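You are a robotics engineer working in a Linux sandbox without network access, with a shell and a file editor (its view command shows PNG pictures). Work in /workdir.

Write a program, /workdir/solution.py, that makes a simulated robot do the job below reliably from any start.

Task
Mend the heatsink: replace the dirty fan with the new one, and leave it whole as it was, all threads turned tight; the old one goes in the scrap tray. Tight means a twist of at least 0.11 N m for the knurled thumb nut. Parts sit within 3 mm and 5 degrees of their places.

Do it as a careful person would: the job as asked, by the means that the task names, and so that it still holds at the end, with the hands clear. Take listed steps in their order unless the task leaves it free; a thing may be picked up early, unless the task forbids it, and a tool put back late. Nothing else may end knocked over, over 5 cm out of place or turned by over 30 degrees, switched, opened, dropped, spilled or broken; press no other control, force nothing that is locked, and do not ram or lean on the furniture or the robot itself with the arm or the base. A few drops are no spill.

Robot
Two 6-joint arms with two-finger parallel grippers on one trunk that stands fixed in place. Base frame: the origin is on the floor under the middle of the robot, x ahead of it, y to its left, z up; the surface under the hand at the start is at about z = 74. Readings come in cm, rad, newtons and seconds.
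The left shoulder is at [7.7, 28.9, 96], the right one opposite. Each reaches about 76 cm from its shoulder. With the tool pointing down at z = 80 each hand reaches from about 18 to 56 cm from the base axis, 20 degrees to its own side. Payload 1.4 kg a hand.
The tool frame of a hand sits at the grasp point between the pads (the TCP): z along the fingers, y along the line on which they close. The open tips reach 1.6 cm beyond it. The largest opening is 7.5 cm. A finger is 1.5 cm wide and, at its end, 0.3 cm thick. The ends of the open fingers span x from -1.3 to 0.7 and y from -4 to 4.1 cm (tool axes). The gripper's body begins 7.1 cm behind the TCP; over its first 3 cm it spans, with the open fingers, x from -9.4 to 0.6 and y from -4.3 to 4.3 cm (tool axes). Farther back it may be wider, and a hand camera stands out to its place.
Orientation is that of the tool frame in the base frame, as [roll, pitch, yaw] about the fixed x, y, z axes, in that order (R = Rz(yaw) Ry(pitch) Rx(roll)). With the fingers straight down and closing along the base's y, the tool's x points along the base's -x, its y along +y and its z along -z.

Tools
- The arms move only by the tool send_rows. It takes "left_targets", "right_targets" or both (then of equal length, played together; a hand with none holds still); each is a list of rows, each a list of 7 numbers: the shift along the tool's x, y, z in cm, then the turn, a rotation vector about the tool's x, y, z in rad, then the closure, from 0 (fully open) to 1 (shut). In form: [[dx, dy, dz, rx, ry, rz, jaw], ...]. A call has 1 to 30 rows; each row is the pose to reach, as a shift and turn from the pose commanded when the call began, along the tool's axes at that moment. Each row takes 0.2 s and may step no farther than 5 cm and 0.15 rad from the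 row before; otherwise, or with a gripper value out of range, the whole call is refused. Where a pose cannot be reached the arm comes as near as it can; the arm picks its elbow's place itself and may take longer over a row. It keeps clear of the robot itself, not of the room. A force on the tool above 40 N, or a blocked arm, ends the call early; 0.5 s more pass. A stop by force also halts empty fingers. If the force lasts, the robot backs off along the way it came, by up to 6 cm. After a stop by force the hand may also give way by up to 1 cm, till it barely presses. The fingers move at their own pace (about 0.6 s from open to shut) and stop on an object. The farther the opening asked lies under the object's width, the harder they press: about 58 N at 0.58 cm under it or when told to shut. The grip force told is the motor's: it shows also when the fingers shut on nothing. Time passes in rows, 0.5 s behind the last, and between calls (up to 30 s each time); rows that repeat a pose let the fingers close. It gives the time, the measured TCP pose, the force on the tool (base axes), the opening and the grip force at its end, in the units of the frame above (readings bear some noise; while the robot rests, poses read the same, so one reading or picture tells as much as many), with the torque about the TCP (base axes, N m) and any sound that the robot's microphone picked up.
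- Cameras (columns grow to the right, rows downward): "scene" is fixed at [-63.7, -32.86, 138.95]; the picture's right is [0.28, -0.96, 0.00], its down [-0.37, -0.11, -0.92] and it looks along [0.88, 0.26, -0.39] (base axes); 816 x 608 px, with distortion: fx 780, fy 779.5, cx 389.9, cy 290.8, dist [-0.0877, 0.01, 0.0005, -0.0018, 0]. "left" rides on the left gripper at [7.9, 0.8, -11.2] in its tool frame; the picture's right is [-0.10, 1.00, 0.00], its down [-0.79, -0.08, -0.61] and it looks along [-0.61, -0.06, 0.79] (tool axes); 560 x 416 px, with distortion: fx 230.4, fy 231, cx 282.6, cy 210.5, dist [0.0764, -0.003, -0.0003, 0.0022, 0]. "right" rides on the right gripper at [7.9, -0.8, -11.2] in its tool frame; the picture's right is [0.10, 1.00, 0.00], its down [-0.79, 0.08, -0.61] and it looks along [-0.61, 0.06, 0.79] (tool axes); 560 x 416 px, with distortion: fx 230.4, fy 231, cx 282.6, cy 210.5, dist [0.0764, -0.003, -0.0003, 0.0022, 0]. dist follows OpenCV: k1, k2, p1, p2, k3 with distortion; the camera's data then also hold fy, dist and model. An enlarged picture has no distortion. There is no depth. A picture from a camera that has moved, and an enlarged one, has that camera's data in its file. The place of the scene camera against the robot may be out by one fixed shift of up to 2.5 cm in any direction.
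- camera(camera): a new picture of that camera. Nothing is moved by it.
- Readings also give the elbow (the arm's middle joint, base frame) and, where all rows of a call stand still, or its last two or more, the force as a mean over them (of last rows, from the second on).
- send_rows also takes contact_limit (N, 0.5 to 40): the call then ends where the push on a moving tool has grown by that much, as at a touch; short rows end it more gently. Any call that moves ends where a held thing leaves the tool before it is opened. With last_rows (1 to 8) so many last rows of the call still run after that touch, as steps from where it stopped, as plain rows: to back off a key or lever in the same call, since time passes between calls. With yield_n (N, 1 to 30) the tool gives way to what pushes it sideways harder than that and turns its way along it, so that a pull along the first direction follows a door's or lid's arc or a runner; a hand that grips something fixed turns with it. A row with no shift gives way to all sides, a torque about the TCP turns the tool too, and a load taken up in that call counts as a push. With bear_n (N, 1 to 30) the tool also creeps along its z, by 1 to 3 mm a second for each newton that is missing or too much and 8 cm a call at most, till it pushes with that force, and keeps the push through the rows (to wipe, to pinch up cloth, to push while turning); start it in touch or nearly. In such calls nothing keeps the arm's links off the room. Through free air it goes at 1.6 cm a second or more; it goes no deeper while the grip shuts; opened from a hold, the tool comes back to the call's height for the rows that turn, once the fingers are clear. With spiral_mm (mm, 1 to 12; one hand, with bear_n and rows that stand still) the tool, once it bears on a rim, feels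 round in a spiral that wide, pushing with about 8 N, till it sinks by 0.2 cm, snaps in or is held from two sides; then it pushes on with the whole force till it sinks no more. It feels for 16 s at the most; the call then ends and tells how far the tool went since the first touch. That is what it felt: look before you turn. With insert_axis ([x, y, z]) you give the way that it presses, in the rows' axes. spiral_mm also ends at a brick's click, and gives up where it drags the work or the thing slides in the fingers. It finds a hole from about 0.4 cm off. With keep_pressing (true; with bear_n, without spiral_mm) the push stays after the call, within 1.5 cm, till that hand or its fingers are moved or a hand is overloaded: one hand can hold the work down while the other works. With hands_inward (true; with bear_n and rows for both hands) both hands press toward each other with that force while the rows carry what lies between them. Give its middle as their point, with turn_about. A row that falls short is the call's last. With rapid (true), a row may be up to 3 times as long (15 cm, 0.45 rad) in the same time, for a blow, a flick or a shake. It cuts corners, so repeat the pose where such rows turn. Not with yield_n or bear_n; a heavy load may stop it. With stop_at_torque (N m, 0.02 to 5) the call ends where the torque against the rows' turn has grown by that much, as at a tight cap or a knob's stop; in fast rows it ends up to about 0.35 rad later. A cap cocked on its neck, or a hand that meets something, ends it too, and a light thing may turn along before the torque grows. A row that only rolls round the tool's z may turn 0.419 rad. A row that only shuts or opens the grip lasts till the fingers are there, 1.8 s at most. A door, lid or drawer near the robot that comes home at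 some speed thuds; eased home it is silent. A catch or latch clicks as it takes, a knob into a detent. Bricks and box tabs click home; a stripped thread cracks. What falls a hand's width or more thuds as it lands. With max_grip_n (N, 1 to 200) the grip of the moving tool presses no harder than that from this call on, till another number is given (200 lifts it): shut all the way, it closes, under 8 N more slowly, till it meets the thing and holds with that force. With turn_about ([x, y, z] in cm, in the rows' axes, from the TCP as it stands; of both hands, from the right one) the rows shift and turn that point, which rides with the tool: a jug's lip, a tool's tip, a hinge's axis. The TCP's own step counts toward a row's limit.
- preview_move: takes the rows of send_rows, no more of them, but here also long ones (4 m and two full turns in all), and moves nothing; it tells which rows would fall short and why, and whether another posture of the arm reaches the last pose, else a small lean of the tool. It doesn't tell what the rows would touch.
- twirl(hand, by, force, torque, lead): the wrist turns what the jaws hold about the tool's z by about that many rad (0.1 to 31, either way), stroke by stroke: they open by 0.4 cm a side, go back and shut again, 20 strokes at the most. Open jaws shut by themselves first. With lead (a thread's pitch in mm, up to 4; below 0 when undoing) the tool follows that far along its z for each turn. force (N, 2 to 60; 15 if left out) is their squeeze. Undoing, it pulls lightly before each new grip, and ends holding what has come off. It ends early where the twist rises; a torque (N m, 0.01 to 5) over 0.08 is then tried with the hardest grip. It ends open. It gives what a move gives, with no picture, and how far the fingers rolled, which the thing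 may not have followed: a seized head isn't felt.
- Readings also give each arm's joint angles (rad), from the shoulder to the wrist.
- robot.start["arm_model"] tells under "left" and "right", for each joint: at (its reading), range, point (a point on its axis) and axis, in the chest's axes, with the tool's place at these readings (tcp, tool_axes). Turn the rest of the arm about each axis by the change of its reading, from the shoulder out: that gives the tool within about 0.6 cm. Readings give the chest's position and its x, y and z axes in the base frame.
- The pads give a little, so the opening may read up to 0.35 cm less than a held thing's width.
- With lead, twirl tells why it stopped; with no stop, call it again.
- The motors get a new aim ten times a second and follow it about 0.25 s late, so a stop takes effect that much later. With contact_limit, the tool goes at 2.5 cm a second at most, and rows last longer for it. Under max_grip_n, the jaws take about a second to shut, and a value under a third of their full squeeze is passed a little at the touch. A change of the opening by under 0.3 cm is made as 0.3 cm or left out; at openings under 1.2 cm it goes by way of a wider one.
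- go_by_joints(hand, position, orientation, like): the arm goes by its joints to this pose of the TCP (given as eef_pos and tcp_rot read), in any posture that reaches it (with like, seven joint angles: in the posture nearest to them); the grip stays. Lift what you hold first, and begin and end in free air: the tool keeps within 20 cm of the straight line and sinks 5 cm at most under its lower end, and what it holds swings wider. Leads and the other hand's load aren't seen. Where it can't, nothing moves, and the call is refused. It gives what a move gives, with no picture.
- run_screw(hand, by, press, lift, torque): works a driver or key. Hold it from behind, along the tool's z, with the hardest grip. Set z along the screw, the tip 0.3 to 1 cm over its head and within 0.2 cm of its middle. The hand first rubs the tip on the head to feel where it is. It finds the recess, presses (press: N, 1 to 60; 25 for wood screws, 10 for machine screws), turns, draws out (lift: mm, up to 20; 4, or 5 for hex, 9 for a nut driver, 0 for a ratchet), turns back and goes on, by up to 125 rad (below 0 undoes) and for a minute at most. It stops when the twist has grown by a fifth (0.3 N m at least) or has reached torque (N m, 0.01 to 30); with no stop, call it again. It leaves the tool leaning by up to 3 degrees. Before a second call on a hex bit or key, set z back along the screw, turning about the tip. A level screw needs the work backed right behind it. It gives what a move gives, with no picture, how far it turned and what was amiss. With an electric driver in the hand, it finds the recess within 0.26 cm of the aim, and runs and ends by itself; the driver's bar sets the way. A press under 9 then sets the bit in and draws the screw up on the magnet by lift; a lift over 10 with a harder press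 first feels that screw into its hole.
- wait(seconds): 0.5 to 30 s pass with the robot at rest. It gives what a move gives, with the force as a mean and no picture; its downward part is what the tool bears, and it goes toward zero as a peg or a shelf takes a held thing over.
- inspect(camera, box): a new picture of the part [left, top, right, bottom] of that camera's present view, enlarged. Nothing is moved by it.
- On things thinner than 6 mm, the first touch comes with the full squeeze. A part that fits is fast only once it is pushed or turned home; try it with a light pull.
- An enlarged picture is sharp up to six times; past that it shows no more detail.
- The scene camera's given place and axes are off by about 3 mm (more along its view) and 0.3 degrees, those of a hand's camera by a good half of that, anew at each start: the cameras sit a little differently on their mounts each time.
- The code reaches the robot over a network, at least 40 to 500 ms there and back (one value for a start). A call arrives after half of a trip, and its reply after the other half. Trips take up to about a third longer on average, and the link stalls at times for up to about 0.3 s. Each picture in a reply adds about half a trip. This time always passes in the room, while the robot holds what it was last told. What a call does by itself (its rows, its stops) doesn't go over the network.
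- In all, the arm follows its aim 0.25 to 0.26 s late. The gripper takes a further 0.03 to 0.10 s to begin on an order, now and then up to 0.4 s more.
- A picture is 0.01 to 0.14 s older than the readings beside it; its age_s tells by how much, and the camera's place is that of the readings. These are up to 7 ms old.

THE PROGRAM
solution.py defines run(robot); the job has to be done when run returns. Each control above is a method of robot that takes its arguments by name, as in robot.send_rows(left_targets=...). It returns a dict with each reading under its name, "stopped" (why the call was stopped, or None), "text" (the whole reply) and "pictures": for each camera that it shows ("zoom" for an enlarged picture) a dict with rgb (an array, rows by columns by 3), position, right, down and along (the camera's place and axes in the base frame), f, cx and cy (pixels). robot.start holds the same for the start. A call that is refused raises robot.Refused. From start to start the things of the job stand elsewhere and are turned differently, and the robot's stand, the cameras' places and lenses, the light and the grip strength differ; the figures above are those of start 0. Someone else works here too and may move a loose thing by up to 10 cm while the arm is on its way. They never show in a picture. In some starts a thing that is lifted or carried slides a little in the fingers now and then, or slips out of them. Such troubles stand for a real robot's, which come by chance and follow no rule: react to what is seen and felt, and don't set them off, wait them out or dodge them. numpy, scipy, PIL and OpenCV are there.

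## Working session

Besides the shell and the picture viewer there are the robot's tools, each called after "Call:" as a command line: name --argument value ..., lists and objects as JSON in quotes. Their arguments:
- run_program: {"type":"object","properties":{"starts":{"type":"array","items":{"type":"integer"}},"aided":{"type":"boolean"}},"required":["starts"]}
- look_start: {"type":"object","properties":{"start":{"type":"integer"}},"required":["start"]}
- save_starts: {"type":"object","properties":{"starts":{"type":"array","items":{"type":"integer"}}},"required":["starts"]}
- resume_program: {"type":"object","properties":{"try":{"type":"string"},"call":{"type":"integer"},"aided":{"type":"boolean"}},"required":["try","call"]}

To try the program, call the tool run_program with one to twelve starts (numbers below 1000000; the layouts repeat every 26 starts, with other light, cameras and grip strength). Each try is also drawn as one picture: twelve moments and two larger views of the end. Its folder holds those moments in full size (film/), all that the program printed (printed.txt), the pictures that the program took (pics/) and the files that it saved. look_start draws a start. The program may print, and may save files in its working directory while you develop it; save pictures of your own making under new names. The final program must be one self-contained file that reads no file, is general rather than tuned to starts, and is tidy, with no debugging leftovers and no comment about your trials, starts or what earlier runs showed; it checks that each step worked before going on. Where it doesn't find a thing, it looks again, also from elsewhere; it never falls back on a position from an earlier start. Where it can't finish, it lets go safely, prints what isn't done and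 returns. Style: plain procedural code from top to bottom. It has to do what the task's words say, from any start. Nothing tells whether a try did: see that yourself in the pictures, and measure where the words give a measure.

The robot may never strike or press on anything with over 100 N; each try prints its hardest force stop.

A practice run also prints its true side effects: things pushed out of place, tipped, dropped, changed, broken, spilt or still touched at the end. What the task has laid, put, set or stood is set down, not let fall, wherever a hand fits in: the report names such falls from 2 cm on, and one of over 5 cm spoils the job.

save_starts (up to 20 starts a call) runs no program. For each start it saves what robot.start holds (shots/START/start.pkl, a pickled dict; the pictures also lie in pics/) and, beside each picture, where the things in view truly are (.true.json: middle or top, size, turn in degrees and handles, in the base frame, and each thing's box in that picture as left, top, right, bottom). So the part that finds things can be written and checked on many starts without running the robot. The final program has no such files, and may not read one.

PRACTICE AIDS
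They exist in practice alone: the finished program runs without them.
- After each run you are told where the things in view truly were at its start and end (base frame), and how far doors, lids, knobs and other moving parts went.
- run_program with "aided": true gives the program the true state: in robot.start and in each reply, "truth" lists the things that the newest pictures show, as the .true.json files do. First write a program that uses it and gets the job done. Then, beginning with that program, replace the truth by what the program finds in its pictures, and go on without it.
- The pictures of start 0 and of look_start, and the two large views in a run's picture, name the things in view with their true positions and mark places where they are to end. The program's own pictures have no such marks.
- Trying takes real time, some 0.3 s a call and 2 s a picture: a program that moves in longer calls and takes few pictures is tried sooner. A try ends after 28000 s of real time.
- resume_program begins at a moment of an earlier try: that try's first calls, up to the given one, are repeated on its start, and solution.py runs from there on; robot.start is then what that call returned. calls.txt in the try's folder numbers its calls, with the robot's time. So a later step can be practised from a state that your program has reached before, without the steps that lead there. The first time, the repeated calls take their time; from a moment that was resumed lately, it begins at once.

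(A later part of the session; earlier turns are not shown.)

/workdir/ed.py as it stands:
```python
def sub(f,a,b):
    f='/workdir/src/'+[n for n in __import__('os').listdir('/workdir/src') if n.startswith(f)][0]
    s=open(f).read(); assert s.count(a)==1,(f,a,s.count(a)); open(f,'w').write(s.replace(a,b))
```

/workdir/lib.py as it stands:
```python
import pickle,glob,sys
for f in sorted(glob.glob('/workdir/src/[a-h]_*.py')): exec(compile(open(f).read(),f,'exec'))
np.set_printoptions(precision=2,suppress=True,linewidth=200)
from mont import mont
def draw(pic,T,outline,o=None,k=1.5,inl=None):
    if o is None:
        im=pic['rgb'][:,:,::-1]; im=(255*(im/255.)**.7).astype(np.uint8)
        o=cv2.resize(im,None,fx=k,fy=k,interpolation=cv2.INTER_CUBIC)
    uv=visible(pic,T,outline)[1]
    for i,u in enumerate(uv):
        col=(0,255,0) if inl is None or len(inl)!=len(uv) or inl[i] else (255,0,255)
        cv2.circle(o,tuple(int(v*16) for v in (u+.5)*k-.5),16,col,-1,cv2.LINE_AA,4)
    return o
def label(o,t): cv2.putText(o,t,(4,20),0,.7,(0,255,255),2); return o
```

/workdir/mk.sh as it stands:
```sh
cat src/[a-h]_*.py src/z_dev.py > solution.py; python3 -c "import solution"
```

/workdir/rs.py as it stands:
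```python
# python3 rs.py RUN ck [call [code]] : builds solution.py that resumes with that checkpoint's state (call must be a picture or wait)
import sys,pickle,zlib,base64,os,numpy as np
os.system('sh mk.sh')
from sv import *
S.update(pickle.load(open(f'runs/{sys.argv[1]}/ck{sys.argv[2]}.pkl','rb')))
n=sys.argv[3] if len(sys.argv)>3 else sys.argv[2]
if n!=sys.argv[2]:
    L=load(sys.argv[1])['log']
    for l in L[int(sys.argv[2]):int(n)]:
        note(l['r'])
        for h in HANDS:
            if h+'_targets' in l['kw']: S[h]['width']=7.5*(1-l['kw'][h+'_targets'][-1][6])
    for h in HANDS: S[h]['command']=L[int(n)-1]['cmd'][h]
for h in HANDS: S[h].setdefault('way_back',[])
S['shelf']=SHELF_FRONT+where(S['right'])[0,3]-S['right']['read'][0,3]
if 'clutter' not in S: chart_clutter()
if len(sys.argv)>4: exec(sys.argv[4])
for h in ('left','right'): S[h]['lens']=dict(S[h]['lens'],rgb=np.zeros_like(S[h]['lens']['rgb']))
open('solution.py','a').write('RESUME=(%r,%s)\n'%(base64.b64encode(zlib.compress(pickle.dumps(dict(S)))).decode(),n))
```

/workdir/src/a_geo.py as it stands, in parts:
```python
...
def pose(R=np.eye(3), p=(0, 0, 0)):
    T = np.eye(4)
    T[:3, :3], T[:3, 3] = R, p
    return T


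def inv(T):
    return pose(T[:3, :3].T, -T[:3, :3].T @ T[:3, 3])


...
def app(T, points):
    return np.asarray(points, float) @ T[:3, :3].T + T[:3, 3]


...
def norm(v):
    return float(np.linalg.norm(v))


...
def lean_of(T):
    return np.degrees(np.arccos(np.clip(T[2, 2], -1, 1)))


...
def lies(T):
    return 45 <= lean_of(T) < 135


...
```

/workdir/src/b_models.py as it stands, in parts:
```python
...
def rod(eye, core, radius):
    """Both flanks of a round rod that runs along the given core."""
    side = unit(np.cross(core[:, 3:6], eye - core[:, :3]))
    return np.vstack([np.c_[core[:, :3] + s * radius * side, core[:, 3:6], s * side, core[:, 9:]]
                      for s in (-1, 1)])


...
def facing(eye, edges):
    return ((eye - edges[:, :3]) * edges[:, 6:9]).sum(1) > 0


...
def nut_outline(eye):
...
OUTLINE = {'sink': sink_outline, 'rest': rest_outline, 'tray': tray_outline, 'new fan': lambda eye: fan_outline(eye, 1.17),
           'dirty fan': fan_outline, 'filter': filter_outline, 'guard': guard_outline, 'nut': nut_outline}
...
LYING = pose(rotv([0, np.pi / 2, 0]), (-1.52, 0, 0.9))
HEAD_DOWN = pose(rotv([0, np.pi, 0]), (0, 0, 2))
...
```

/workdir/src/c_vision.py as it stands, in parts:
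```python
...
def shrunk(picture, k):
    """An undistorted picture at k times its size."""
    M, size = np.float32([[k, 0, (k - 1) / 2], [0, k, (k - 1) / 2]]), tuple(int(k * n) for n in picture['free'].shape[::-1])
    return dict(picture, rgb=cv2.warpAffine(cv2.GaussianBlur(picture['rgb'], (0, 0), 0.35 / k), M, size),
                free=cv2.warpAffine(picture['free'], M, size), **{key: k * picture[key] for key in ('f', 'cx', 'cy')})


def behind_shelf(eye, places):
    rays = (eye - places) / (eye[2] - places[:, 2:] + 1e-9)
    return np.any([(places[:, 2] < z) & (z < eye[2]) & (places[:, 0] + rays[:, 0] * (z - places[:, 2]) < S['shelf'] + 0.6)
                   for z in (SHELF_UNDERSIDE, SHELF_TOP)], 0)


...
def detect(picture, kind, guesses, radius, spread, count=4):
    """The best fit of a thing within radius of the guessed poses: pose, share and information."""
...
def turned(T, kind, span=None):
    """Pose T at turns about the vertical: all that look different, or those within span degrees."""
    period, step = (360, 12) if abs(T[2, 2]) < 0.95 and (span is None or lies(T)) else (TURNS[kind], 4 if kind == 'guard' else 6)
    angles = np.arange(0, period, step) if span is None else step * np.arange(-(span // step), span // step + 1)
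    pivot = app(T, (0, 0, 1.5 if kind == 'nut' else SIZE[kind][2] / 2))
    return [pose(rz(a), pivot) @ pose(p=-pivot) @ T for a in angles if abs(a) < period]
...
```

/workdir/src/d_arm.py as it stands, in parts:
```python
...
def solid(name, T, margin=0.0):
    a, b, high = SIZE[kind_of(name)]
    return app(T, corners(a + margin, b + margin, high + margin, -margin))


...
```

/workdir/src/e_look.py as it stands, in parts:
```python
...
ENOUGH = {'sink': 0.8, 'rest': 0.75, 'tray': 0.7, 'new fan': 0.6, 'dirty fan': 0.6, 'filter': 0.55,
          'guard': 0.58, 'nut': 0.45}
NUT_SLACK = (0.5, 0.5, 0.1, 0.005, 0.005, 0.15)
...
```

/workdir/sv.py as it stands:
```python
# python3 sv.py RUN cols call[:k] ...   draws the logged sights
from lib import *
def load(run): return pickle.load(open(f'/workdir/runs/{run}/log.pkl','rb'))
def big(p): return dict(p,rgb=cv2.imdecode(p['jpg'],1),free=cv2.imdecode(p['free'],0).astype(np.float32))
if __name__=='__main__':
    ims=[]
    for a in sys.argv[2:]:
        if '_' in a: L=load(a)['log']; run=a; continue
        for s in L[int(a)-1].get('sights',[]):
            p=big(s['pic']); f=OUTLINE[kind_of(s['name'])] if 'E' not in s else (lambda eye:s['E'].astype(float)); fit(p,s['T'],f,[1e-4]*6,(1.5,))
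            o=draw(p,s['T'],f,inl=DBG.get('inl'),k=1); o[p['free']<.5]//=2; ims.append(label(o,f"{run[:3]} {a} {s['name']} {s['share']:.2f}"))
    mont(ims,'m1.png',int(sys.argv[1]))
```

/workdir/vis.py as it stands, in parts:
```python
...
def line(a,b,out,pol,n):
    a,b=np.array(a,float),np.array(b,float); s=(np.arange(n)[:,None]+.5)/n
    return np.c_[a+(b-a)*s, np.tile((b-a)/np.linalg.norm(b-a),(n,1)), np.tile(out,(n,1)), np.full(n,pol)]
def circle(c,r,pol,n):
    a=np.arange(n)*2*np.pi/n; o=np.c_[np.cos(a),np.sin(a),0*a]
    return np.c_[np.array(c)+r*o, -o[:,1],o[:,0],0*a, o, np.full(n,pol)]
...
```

```bash
cd /workdir; grep -v stroke runs/066_start335/notes.txt | cut -c1-170 | head -70
```

```text
[460] STEP tighten the first nut 799 None
[467]   hunt first nut 0.39 [ 41.82 -11.59  75.92] 90
[468]   hunt first nut 0.59 [46.71  2.13 76.01] 179
[468]   plan first nut 28.05 right tilt 158 turn 8 goal [41.  -4.5 76. ] -135
[468]   plan first nut 28.06 left tilt 158 turn 44 goal [41.  -4.5 76. ] 180
[468]   plan first nut 28.05 right tilt 180 turn 8 goal [41.  -4.5 76. ] -135
[468]   plan first nut 28.40 left tilt 158 turn 44 goal [41.  -4.5 76. ] 180
[468]   plan first nut 28.17 left tilt 180 turn 89 goal [41.  -4.5 76. ] -135
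[468]   plan first nut 19.09 right tilt 128 turn 97 goal [39.93 -3.43 74.9 ] -45
[468]   plan first nut 19.30 right tilt 128 turn 97 goal [39.93 -3.43 74.9 ] -45
[468]   plan first nut 18.99 right tilt 142 turn 9 goal [39.93 -5.57 74.9 ] 44
[468]   plan first nut 20.17 left tilt 128 turn 0 goal [41.  -4.5 76. ] -45
[468]   plan first nut 20.38 left tilt 128 turn 0 goal [41.  -4.5 76. ] -45
[468]   plan first nut 18.90 left tilt 142 turn 45 goal [39.48 -4.5  74.9 ] 0
[468]   plan first nut 27.85 right tilt 158 turn 8 goal [41.  -4.5 76. ] -135
[468]   plan first nut 18.90 left tilt 142 turn 45 goal [39.48 -4.5  74.9 ] 0
[470]   sight first nut  0.53 [-1.61  1.7   0.11 -0.11 -0.01 32.43]
[470]   plan first nut 20.36 left tilt 128 turn 0 goal [41.  -4.5 76. ] -45
[473]   sight first nut  0.71 [ 2.53 -5.64 -1.33 -0.06  0.05 -3.45]
[475]   sight first nut  0.79 [-0.16  0.62  0.5  -0.02  0.02 -2.36]
[479]   grasp [ 1.74 -0.04  0.24]
[482]   sight first nut held 0.74 [-0.41  0.08  0.57  0.18  0.07 -0.  ]
[486]   sight first nut  0.71 [ 2.15 -0.42  0.98 -0.04 -0.06 -0.67]
[486]   plan first nut 17.77 right tilt 142 turn 9 goal [39.93 -5.57 74.9 ] 44
[486]   plan first nut 23.06 left tilt 128 turn -4 goal [43.5 -2.  76. ] -45
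[486]   plan first nut 21.18 left tilt 142 turn 45 goal [39.48 -4.5  74.9 ] 0
[486]   plan first nut 28.44 right tilt 180 turn -1 goal [ 50.  -28.5  76. ] 180
[486]   plan first nut 28.53 right tilt 180 turn -1 goal [ 50.  -28.5  76. ] 180
[486]   plan first nut 28.73 right tilt 180 turn -1 goal [ 50.  -28.5  76. ] 180
[486]   plan first nut 30.37 right tilt 158 turn -91 goal [ 50.  -28.5  76. ] -90
[486]   plan first nut 30.17 right tilt 158 turn -91 goal [ 50.  -28.5  76. ] -90
[486]   plan first nut 34.94 left tilt 158 turn -94 goal [43.5 -2.  76. ] -135
[486]   plan first nut 19.10 right tilt 128 turn 97 goal [39.93 -3.43 74.9 ] -45
[486]   plan first nut 19.19 right tilt 128 turn 97 goal [39.93 -3.43 74.9 ] -45
[486]   plan first nut 19.39 right tilt 128 turn 97 goal [39.93 -3.43 74.9 ] -45
[486]   plan first nut 17.77 right tilt 142 turn 9 goal [39.93 -5.57 74.9 ] 44
[492]   sight first nut  0.45 [-2.33  3.86  0.2  -0.1   0.04 -0.1 ]
[492] MISHAP the first nut is not where it was @ put_on_nut find_upright stand stand_nut lay fetch locate
[501]   hunt first nut 0.53 [41.04 -4.28 75.99] 179
[502]   hunt first nut 0.40 [ 42.11 -13.85  75.91] 89
[503]   hunt first nut 0.23 [ 36.81 -14.54  75.91] 90
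[509]   hunt first nut 0.57 [41.04 -4.17 76.04] 179
[509]   plan first nut 28.53 right tilt 180 turn -1 goal [ 50.  -28.5  76. ] 180
[509]   plan first nut 28.74 right tilt 180 turn -1 goal [ 50.  -28.5  76. ] 180
[509]   plan first nut 29.67 right tilt 158 turn -1 goal [ 50.  -28.5  76. ] 180
[509]   plan first nut 30.16 right tilt 158 turn -91 goal [ 50.  -28.5  76. ] -90
[509]   plan first nut 34.70 left tilt 158 turn -94 goal [43.5 -2.  76. ] -135
[509]   plan first nut 21.28 right tilt 128 turn 96 goal [42.43 -0.93 74.9 ] -45
[509]   plan first nut 21.38 right tilt 128 turn 96 goal [42.43 -0.93 74.9 ] -45
[509]   plan first nut 21.58 right tilt 128 turn 96 goal [42.43 -0.93 74.9 ] -45
[509]   plan first nut 21.78 right tilt 128 turn 96 goal [42.43 -0.93 74.9 ] -45
[509]   plan first nut 23.06 left tilt 128 turn -4 goal [43.5 -2.  76. ] -45
[509]   plan first nut 20.88 left tilt 142 turn 45 goal [39.48 -4.5  74.9 ] 0
[509]   plan first nut 28.43 right tilt 180 turn -1 goal [ 50.  -28.5  76. ] 180
[509]   plan first nut 20.88 left tilt 142 turn 45 goal [39.48 -4.5  74.9 ] 0
[514]   sight first nut  0.52 [-1.07 -1.07  0.06 -0.11 -0.04 35.65]
[514]   plan first nut 23.02 left tilt 128 turn -4 goal [43.5 -2.  76. ] -45
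[516]   sight first nut  0.60 [ 1.84 -3.43 -0.26 -0.08  0.02 -3.11]
[518]   sight first nut  0.73 [ 0.5  -4.62 -0.48  0.04 -0.07  3.04]
[522]   grasp [-1.18  0.57 -1.11]
[525]   sight first nut held 0.86 [-3.03  2.15  0.97  0.14 -0.19  0.  ]
[529]   sight first nut  0.84 [ 3.34  1.26  0.31 -0.   -0.08  1.85]
[529]   plan first nut 17.78 right tilt 142 turn 9 goal [39.93 -5.57 74.9 ] 44
[529]   plan first nut 20.23 left tilt 128 turn 0 goal [41.  -4.5 76. ] -45
[529]   plan first nut 20.43 left tilt 128 turn 0 goal [41.  -4.5 76. ] -45
[529]   plan first nut 27.40 right tilt 180 turn 8 goal [41.  -4.5 76. ] -135
[529]   plan first nut 27.34 right tilt 180 turn 8 goal [41.  -4.5 76. ] -135
[529]   plan first nut 27.39 right tilt 180 turn 8 goal [41.  -4.5 76. ] -135
[529]   plan first nut 27.59 right tilt 180 turn 8 goal [41.  -4.5 76. ] -135
[529]   plan first nut 28.25 left tilt 158 turn 44 goal [41.  -4.5 76. ] 180
```

```bash
cd /workdir; grep -v "stroke\|plan" runs/066_start335/notes.txt | cut -c1-150 | sed -n 19,50p; python3 sv.py 4 066_start335 468 470 473 492 501 514 516 529
```

```text
[522]   grasp [-1.18  0.57 -1.11]
[525]   sight first nut held 0.86 [-3.03  2.15  0.97  0.14 -0.19  0.  ]
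[529]   sight first nut  0.84 [ 3.34  1.26  0.31 -0.   -0.08  1.85]
[535]   sight first nut  0.49 [-3.87  4.2   0.44 -0.08  0.    3.16]
[537]   sight first nut  0.52 [ 0.41  0.2  -0.02 -0.08 -0.08 32.7 ]
[538] MISHAP right hand out of reach, approached as far as the arm can @ put_on_nut find_upright stand stand_nut lay fetch move send
[545]   sight first nut  0.46 [-1.08 -0.02  0.35 -0.09  0.05 16.67]
[551]   sight first nut  0.73 [ 3.5  -3.47 -0.66 -0.06 -0.03 -2.97]
[553]   sight first nut  0.79 [ 4.64 -0.65 -0.49  0.02  0.06 -1.71]
[559]   grasp [ 0.52 -0.16 -0.2 ]
[563]   sight first nut held 0.81 [-2.45  1.9   0.38  0.4   0.01  0.  ]
[567]   sight first nut  0.72 [ 0.56 -1.21  0.69 -0.09 -0.07 -2.34]
[570]   sight first nut  0.39 [-1.41  1.8  -0.8  -0.08 -0.02 10.61]
[570] MISHAP the first nut is not where it was @ put_on_nut find_upright stand stand_nut lay fetch locate
[576]   hunt first nut 0.56 [41.01 -4.25 76.  ] 179
[582]   sight first nut  0.39 [-1.   -1.47 -0.71 -0.14 -0.03  1.65]
[582] MISHAP the first nut is not where it was @ put_on_nut find_upright stand stand_nut lay fetch locate
[591]   hunt first nut 0.59 [41.   -4.22 76.02] 179
[597]   sight first nut  0.52 [-1.2   1.7   0.27 -0.1  -0.02 17.85]
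[599]   sight first nut  0.88 [ 1.75 -2.08 -1.42 -0.15 -0.03 -4.85]
[601]   sight first nut  0.75 [ 0.58 -0.08  0.28 -0.03 -0.08 -1.01]
[604]   grasp [ 0.48 -0.75  1.  ]
[607]   sight first nut held 0.86 [-1.17 -0.61 -0.56 -0.15 -0.16  0.  ]
[611]   sight first nut  0.71 [ 1.89  0.07 -0.7  -0.05 -0.06  1.06]
[614]   sight first nut  0.78 [-0.72  0.29  0.44 -0.14 -0.14 -0.73]
[616]   sight first nut  0.84 [ 0.04  0.33 -0.36 -0.07 -0.07  0.04]
[620]   grasp [-0.5  -1.05 -1.01]
[623]   sight first nut held 0.66 [-1.15 -0.22 -0.89 -0.09  0.05 -0.  ]
[627]   sight first nut  0.88 [ 4.85 -6.09  0.25 -0.15  0.16 -1.09]
[630]   sight first nut  0.94 [ 0.03  0.21 -2.01  0.12 -0.1   0.64]
[632]   sight first nut  0.80 [-0.3   1.05 -0.34  0.06 -0.07 -0.08]
[635]   grasp [-1.28  0.61  0.85]
```

View /workdir/m1.png

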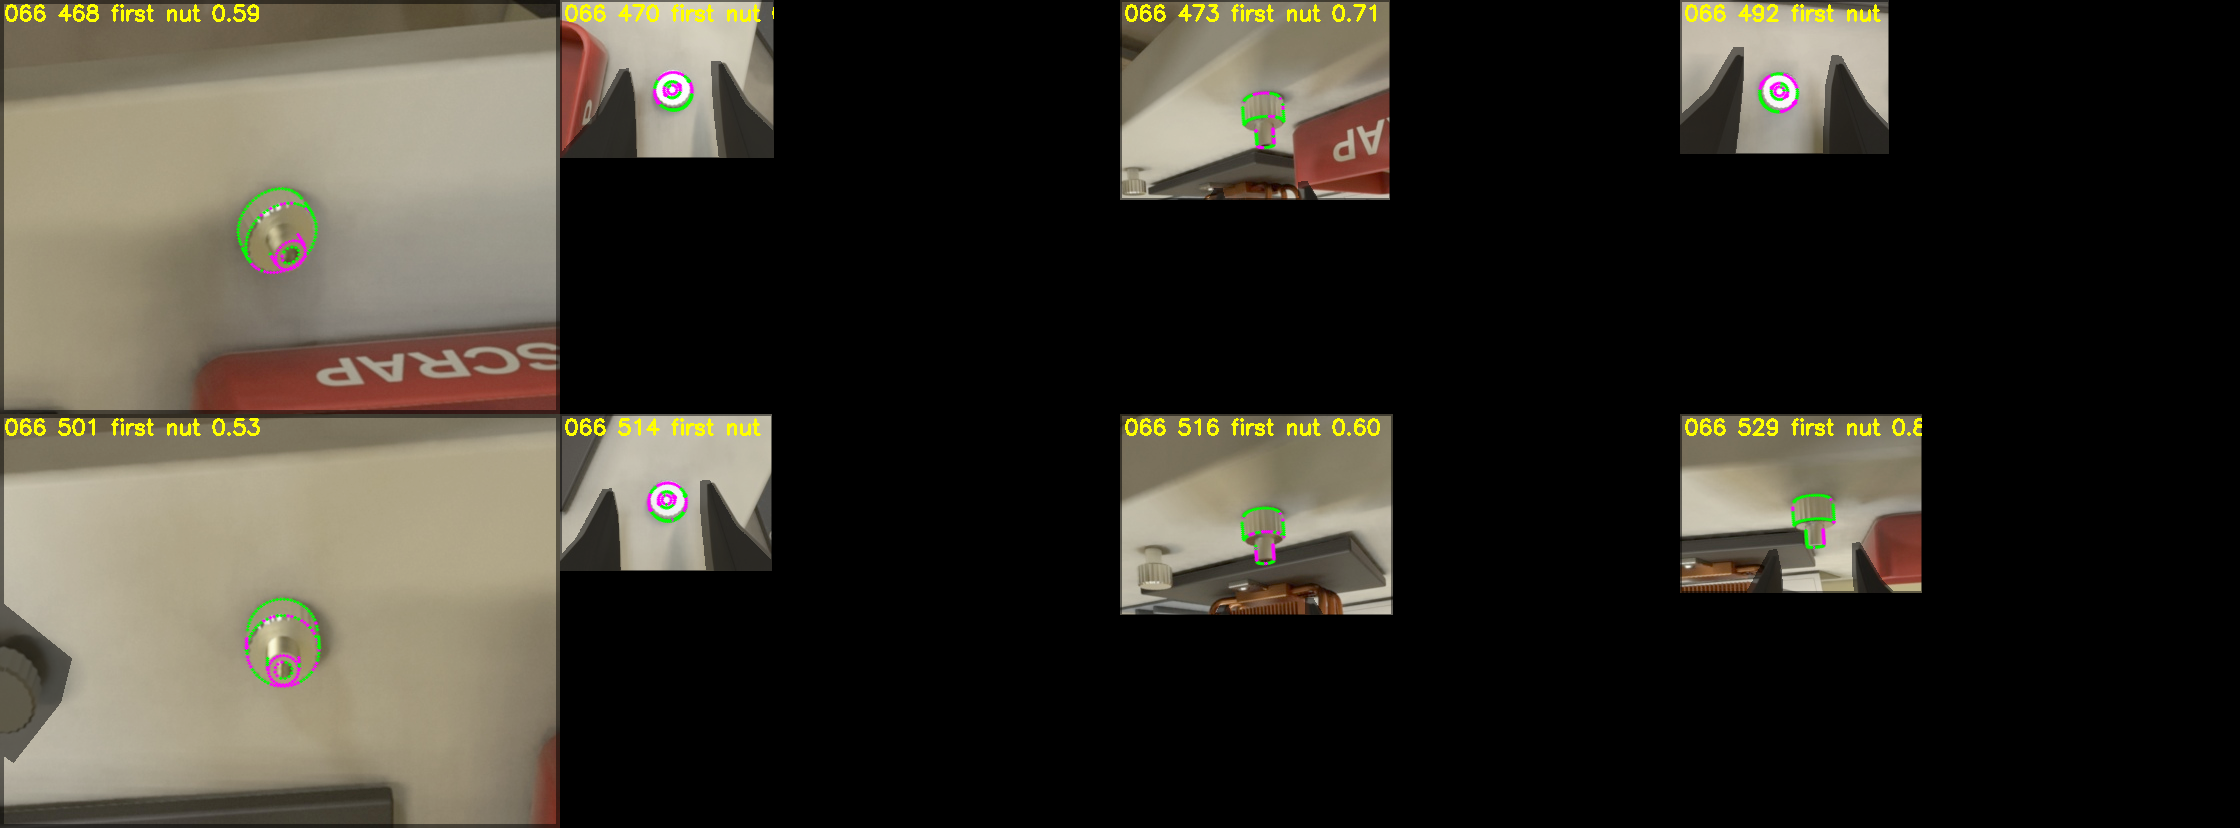

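```bash
cd /workdir; python3 - <<'E'
from ed import sub
sub('e','''        picture = shrunk(picture, min(1, 22 * norm(picture['camera'][:3, 3] - expected[:3, 3]) / picture['f']))
''','''        picture = shrunk(picture, min(1, 22 * norm(picture['camera'][:3, 3] - expected[:3, 3]) / picture['f']))
        spread = spread if lies(expected) else (*spread[:5], 0.001)
''')
sub('e','''    shaded = behind_shelf(picture['camera'][:3, 3], solid(name, expected, 1.0)).any()
    return seen if share >= ENOUGH[kind] * (0.7 if shaded else 1) and''','''    faint = behind_shelf(picture['camera'][:3, 3], solid(name, expected, 1.0)).any() or kind == 'nut' and lean_of(expected) > 135
    return seen if share >= ENOUGH[kind] * (0.75 if faint else 1) and''')
E
cat > t39.py <<'E'
from sv import *
L=load('066_start335')['log']
def alt(eye):
    top, under = circle((0, 0, 1.945), 0.905, 0, 64), circle((0, 0, 1.0), 0.903, 0, 64)
    flanks = rod(eye, line((0, 0, 1.1), (0, 0, 1.85), (0, 0, 0), 0, 8), 0.92)
    foot, stem = circle((0, 0, 0), 0.37, 0, 28), rod(eye, line((0, 0, 0.05), (0, 0, 0.75), (0, 0, 0), 0, 12), 0.39)
    if eye[2] < -0.6 * norm(eye):
        return np.vstack([top[facing(eye, top)], under[~facing(eye, under)], under[facing(eye, under)][::2], foot[::3], circle((0, 0, 0), 0.21, 0, 12), flanks, stem[::3]])
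    return nut_outline(eye)
for i,l in enumerate(L):
    for s in l.get('sights',[]):
        if 'nut' in s['name'] and lean_of(s['T'])>170 and app(inv(s['T']),big(s['pic'])['camera'][:3,3])[2]<-5:
            p=big(s['pic']); out=[]
            OUTLINE['nut']=nut_outline
            base=pose(p=s['T'][:3,3]-[0,0,2])
            out+=[detect(p,'nut',[base@R],2.5,NUT_SLACK,12)[1] for R in (np.eye(4),HEAD_DOWN)]
            out.append(detect(p,'nut',turned(base@LYING,'nut'),2.5,NUT_SLACK,12)[1])
            OUTLINE['nut']=alt
            out.append(detect(p,'nut',[base@HEAD_DOWN],2.5,NUT_SLACK,12)[1])
            print(i+1,'hunt' if 'expected' not in s else 'sight',round(s['share'],2),'stand/down/lying/alt',np.array(out))
E
python3 t39.py
```

```text
468 hunt 0.59 stand/down/lying/alt [0.37 0.59 0.41 0.66]
470 sight 0.53 stand/down/lying/alt [0.63 0.55 0.41 0.42]
492 sight 0.45 stand/down/lying/alt [0.52 0.39 0.39 0.4 ]
501 hunt 0.53 stand/down/lying/alt [0.42 0.52 0.38 0.58]
509 hunt 0.57 stand/down/lying/alt [0.39 0.55 0.31 0.62]
514 sight 0.52 stand/down/lying/alt [0.55 0.5  0.53 0.38]
535 sight 0.49 stand/down/lying/alt [0.5  0.5  0.29 0.6 ]
537 sight 0.52 stand/down/lying/alt [0.54 0.49 0.42 0.32]
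545 sight 0.46 stand/down/lying/alt [0.46 0.52 0.31 0.57]
570 sight 0.39 stand/down/lying/alt [0.56 0.41 0.32 0.46]
576 hunt 0.56 stand/down/lying/alt [0.41 0.55 0.35 0.61]
582 sight 0.39 stand/down/lying/alt [0.53 0.42 0.38 0.33]
591 hunt 0.59 stand/down/lying/alt [0.4  0.59 0.37 0.68]
597 sight 0.52 stand/down/lying/alt [0.52 0.35 0.36 0.32]
```

```bash
cd /workdir; python3 rs.py 059_start335 457 460 "S['things']['first nut']['sure']=False"; cat >> solution.py <<'E'
def start_nut(name): raise SystemError('stop')
E
```

```text
(no output)
```

Call:
resume_program --try "059_start335" --call 460

```text
start 335: the program ran to its end; ended at 1118 s after 70 calls; force stops 0; side effects: none; picture: runs/067_start335/film.png
truly, at the start (base frame, cm): new fan middle [29.1, -18.4, 75.2], turned -141.0 degrees; dust filter middle [45.3, -15.6, 82.6], turned -135.0 degrees; wire guard middle [45.3, -15.6, 83.4], turned -135.0 degrees; knurled thumb nut middle [45.3, -12.0, 84.1], turned -135.0 degrees; knurled thumb nut middle [45.3, -19.1, 84.1], turned -135.0 degrees; dirty fan middle [45.3, -15.6, 81.0], turned -135.0 degrees; cool scrap top [56.9, -1.1, 74.4], turned -135.0 degrees; ribbed parts rest middle [40.7, -33.6, 74.6], turned -135.0 degrees; copper heatsink middle [45.3, -15.6, 78.9], turned -135.0 degrees; brown parts box lid flap middle [27.6, -38.2, 74.1], turned to 0.0 degrees (shut 90.0, open 0.0); brown parts box left lid wing middle [13.7, -37.0, 74.1], turned to 0.0 degrees (shut 90.0, open 0.0); brown parts box lid middle [21.0, -44.7, 74.1], turned to 0.0 degrees (shut 90.0, open 0.0); scrap tray middle [56.9, -1.1, 75.7], turned -135.0 degrees; brown parts box right lid wing middle [28.8, -52.0, 74.1], turned to 0.0 degrees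 (shut 90.0, open 0.0); leaflet middle [61.9, -47.7, 87.3], turned -124.0 degrees
truly, at the end (base frame, cm): new fan middle [45.3, -15.5, 81.0], turned -135.0 degrees; dust filter middle [45.3, -15.5, 82.6], turned -135.0 degrees; wire guard middle [45.3, -15.5, 83.4], turned -135.0 degrees; knurled thumb nut middle [41.2, -4.5, 75.0], turned 175.0 degrees; knurled thumb nut middle [36.4, -9.5, 75.0], turned -164.0 degrees; dirty fan middle [57.3, -1.0, 75.6], turned -135.0 degrees; cool scrap top [56.9, -1.1, 74.4], turned -135.0 degrees; copper heatsink middle [45.3, -15.5, 78.9], turned -135.0 degrees; scrap tray middle [56.9, -1.1, 75.7], turned -135.0 degrees; ribbed parts rest middle [40.7, -33.6, 74.6], turned -135.0 degrees; door middle [44.0, 65.2, 99.9], turned to 0.0 degrees (shut 0.0, open 100.0); brown parts box lid flap middle [27.6, -38.2, 74.1], turned to 0.0 degrees (shut 90.0, open 0.0); door lever middle [64.4, 44.8, 102.1], turned to -0.0 degrees (shut 0.0, open 40.0); brown parts box left lid wing middle [13.7, -37.0, 74.1], turned to 0.0 degrees (shut 90.0, open 0.0)
truly, parts that move: brown parts box lid flap turns from 90 (shut) to 0 (open) degrees: 0 at the start, 0 to 0 on the way, 0 at the end; brown parts box left lid wing turns from 90 (shut) to 0 (open) degrees: 0 at the start, 0 to 0 on the way, 0 at the end; brown parts box lid turns from 90 (shut) to 0 (open) degrees: 0 at the start, 0 to 0 on the way, 0 at the end; brown parts box right lid wing turns from 90 (shut) to 0 (open) degrees: 0 at the start, 0 to 0 on the way, 0 at the end; door turns from 0 (shut) to 100 (open) degrees: 0 at the start, 0 to 0 on the way, 0 at the end; door lever turns from 0 (shut) to 40 (open) degrees: -0 at the start, -0 to -0 on the way, -0 at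 the end; brown parts box right back ear turns from 90 (shut) to 0 (open) degrees: 0 at the start, 0 to 0 on the way, 0 at the end
Trying again: the first nut is not where it was
CRASH SystemError('stop')
```

```bash
cd /workdir; grep -v "stroke\|plan" runs/067_start335/notes.txt | cut -c1-150 | head -30
```

```text
[460] STEP tighten the first nut 0 None
[467]   hunt first nut 0.62 [46.72  2.15 76.02] 179
[469]   sight first nut  0.53 [-0.82  1.51  0.09 -0.09 -0.04  0.  ]
[471]   sight first nut  0.31 [-0.6  -2.42 -0.18 -0.11 -0.01  0.  ]
[471] MISHAP the first nut is not where it was @ put_on_nut find_upright stand stand_nut lay fetch locate
[477]   hunt first nut 0.56 [46.74  2.17 75.98] 179
[479]   sight first nut  0.49 [ 0.84 -1.29  0.16 -0.04 -0.03  0.  ]
[481]   sight first nut  0.53 [-0.56 -0.34 -0.28  0.15  0.06  0.  ]
[485]   grasp [0.61 0.71 2.03]
[488]   sight first nut held 0.51 [ 7.19 -0.78 -1.04 -0.09  0.65 -0.  ]
[492]   sight first nut  0.58 [-5.23 -0.36  0.58 -0.01 -0.01  0.81]
[496]   sight first nut  0.83 [-2.93  2.25 -0.94  0.    0.08 -2.06]
[499]   sight first nut  0.85 [ 0.12 -0.78 -0.74  0.    0.12  0.16]
[504]   grasp [ 1.02 -0.66 -1.4 ]
[507]   sight first nut held 0.69 [ 0.45 -2.77  0.21  0.29 -0.29 -0.  ]
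[511]   sight first nut  0.69 [-0.56 -1.02  1.    0.04 -0.04 -0.19]
[517]   sight first nut  0.91 [-0.85  2.4  -2.86  0.09 -0.08  1.07]
[519]   sight first nut  0.53 [-0.41  1.88 -0.28  0.02 -0.02  2.38]
[523]   grasp [0.36 1.17 1.6 ]
[526]   sight first nut held 0.60 [-0.76 -0.5  -1.31  0.   -0.04  0.  ]
[530]   sight first nut  0.75 [-0.48 -2.26 -1.33 -0.01 -0.03 -0.  ]
[530] CRASH Traceback (most recent call last):
  File "solution.py", line 1865, in run
    try: _run(robot)
         ~~~~^^^^^^^
  File "solution.py", line 1801, in run
    attempt(*steps[0][1:])
    ~~~~~~~^^^^^^^^^^^^^^^
  File "solution.py", line 1758, in attempt
    return step(*arguments)
```

```bash
cd /workdir; mkdir -p old/c12; cp src/* old/c12/; sh mk.sh; python3 -c "import ast;ast.parse(open('solution.py').read())"; tail -3 solution.py | cut -c1-150
```

```text
    finally:
        say('END',time.time()-t0,time.process_time())
        open('notes.txt','w').write('\n'.join(NOTES)+'\n'); pickle.dump(dict(start=robot.start,log=LOG),open('log.pkl','wb'))
```

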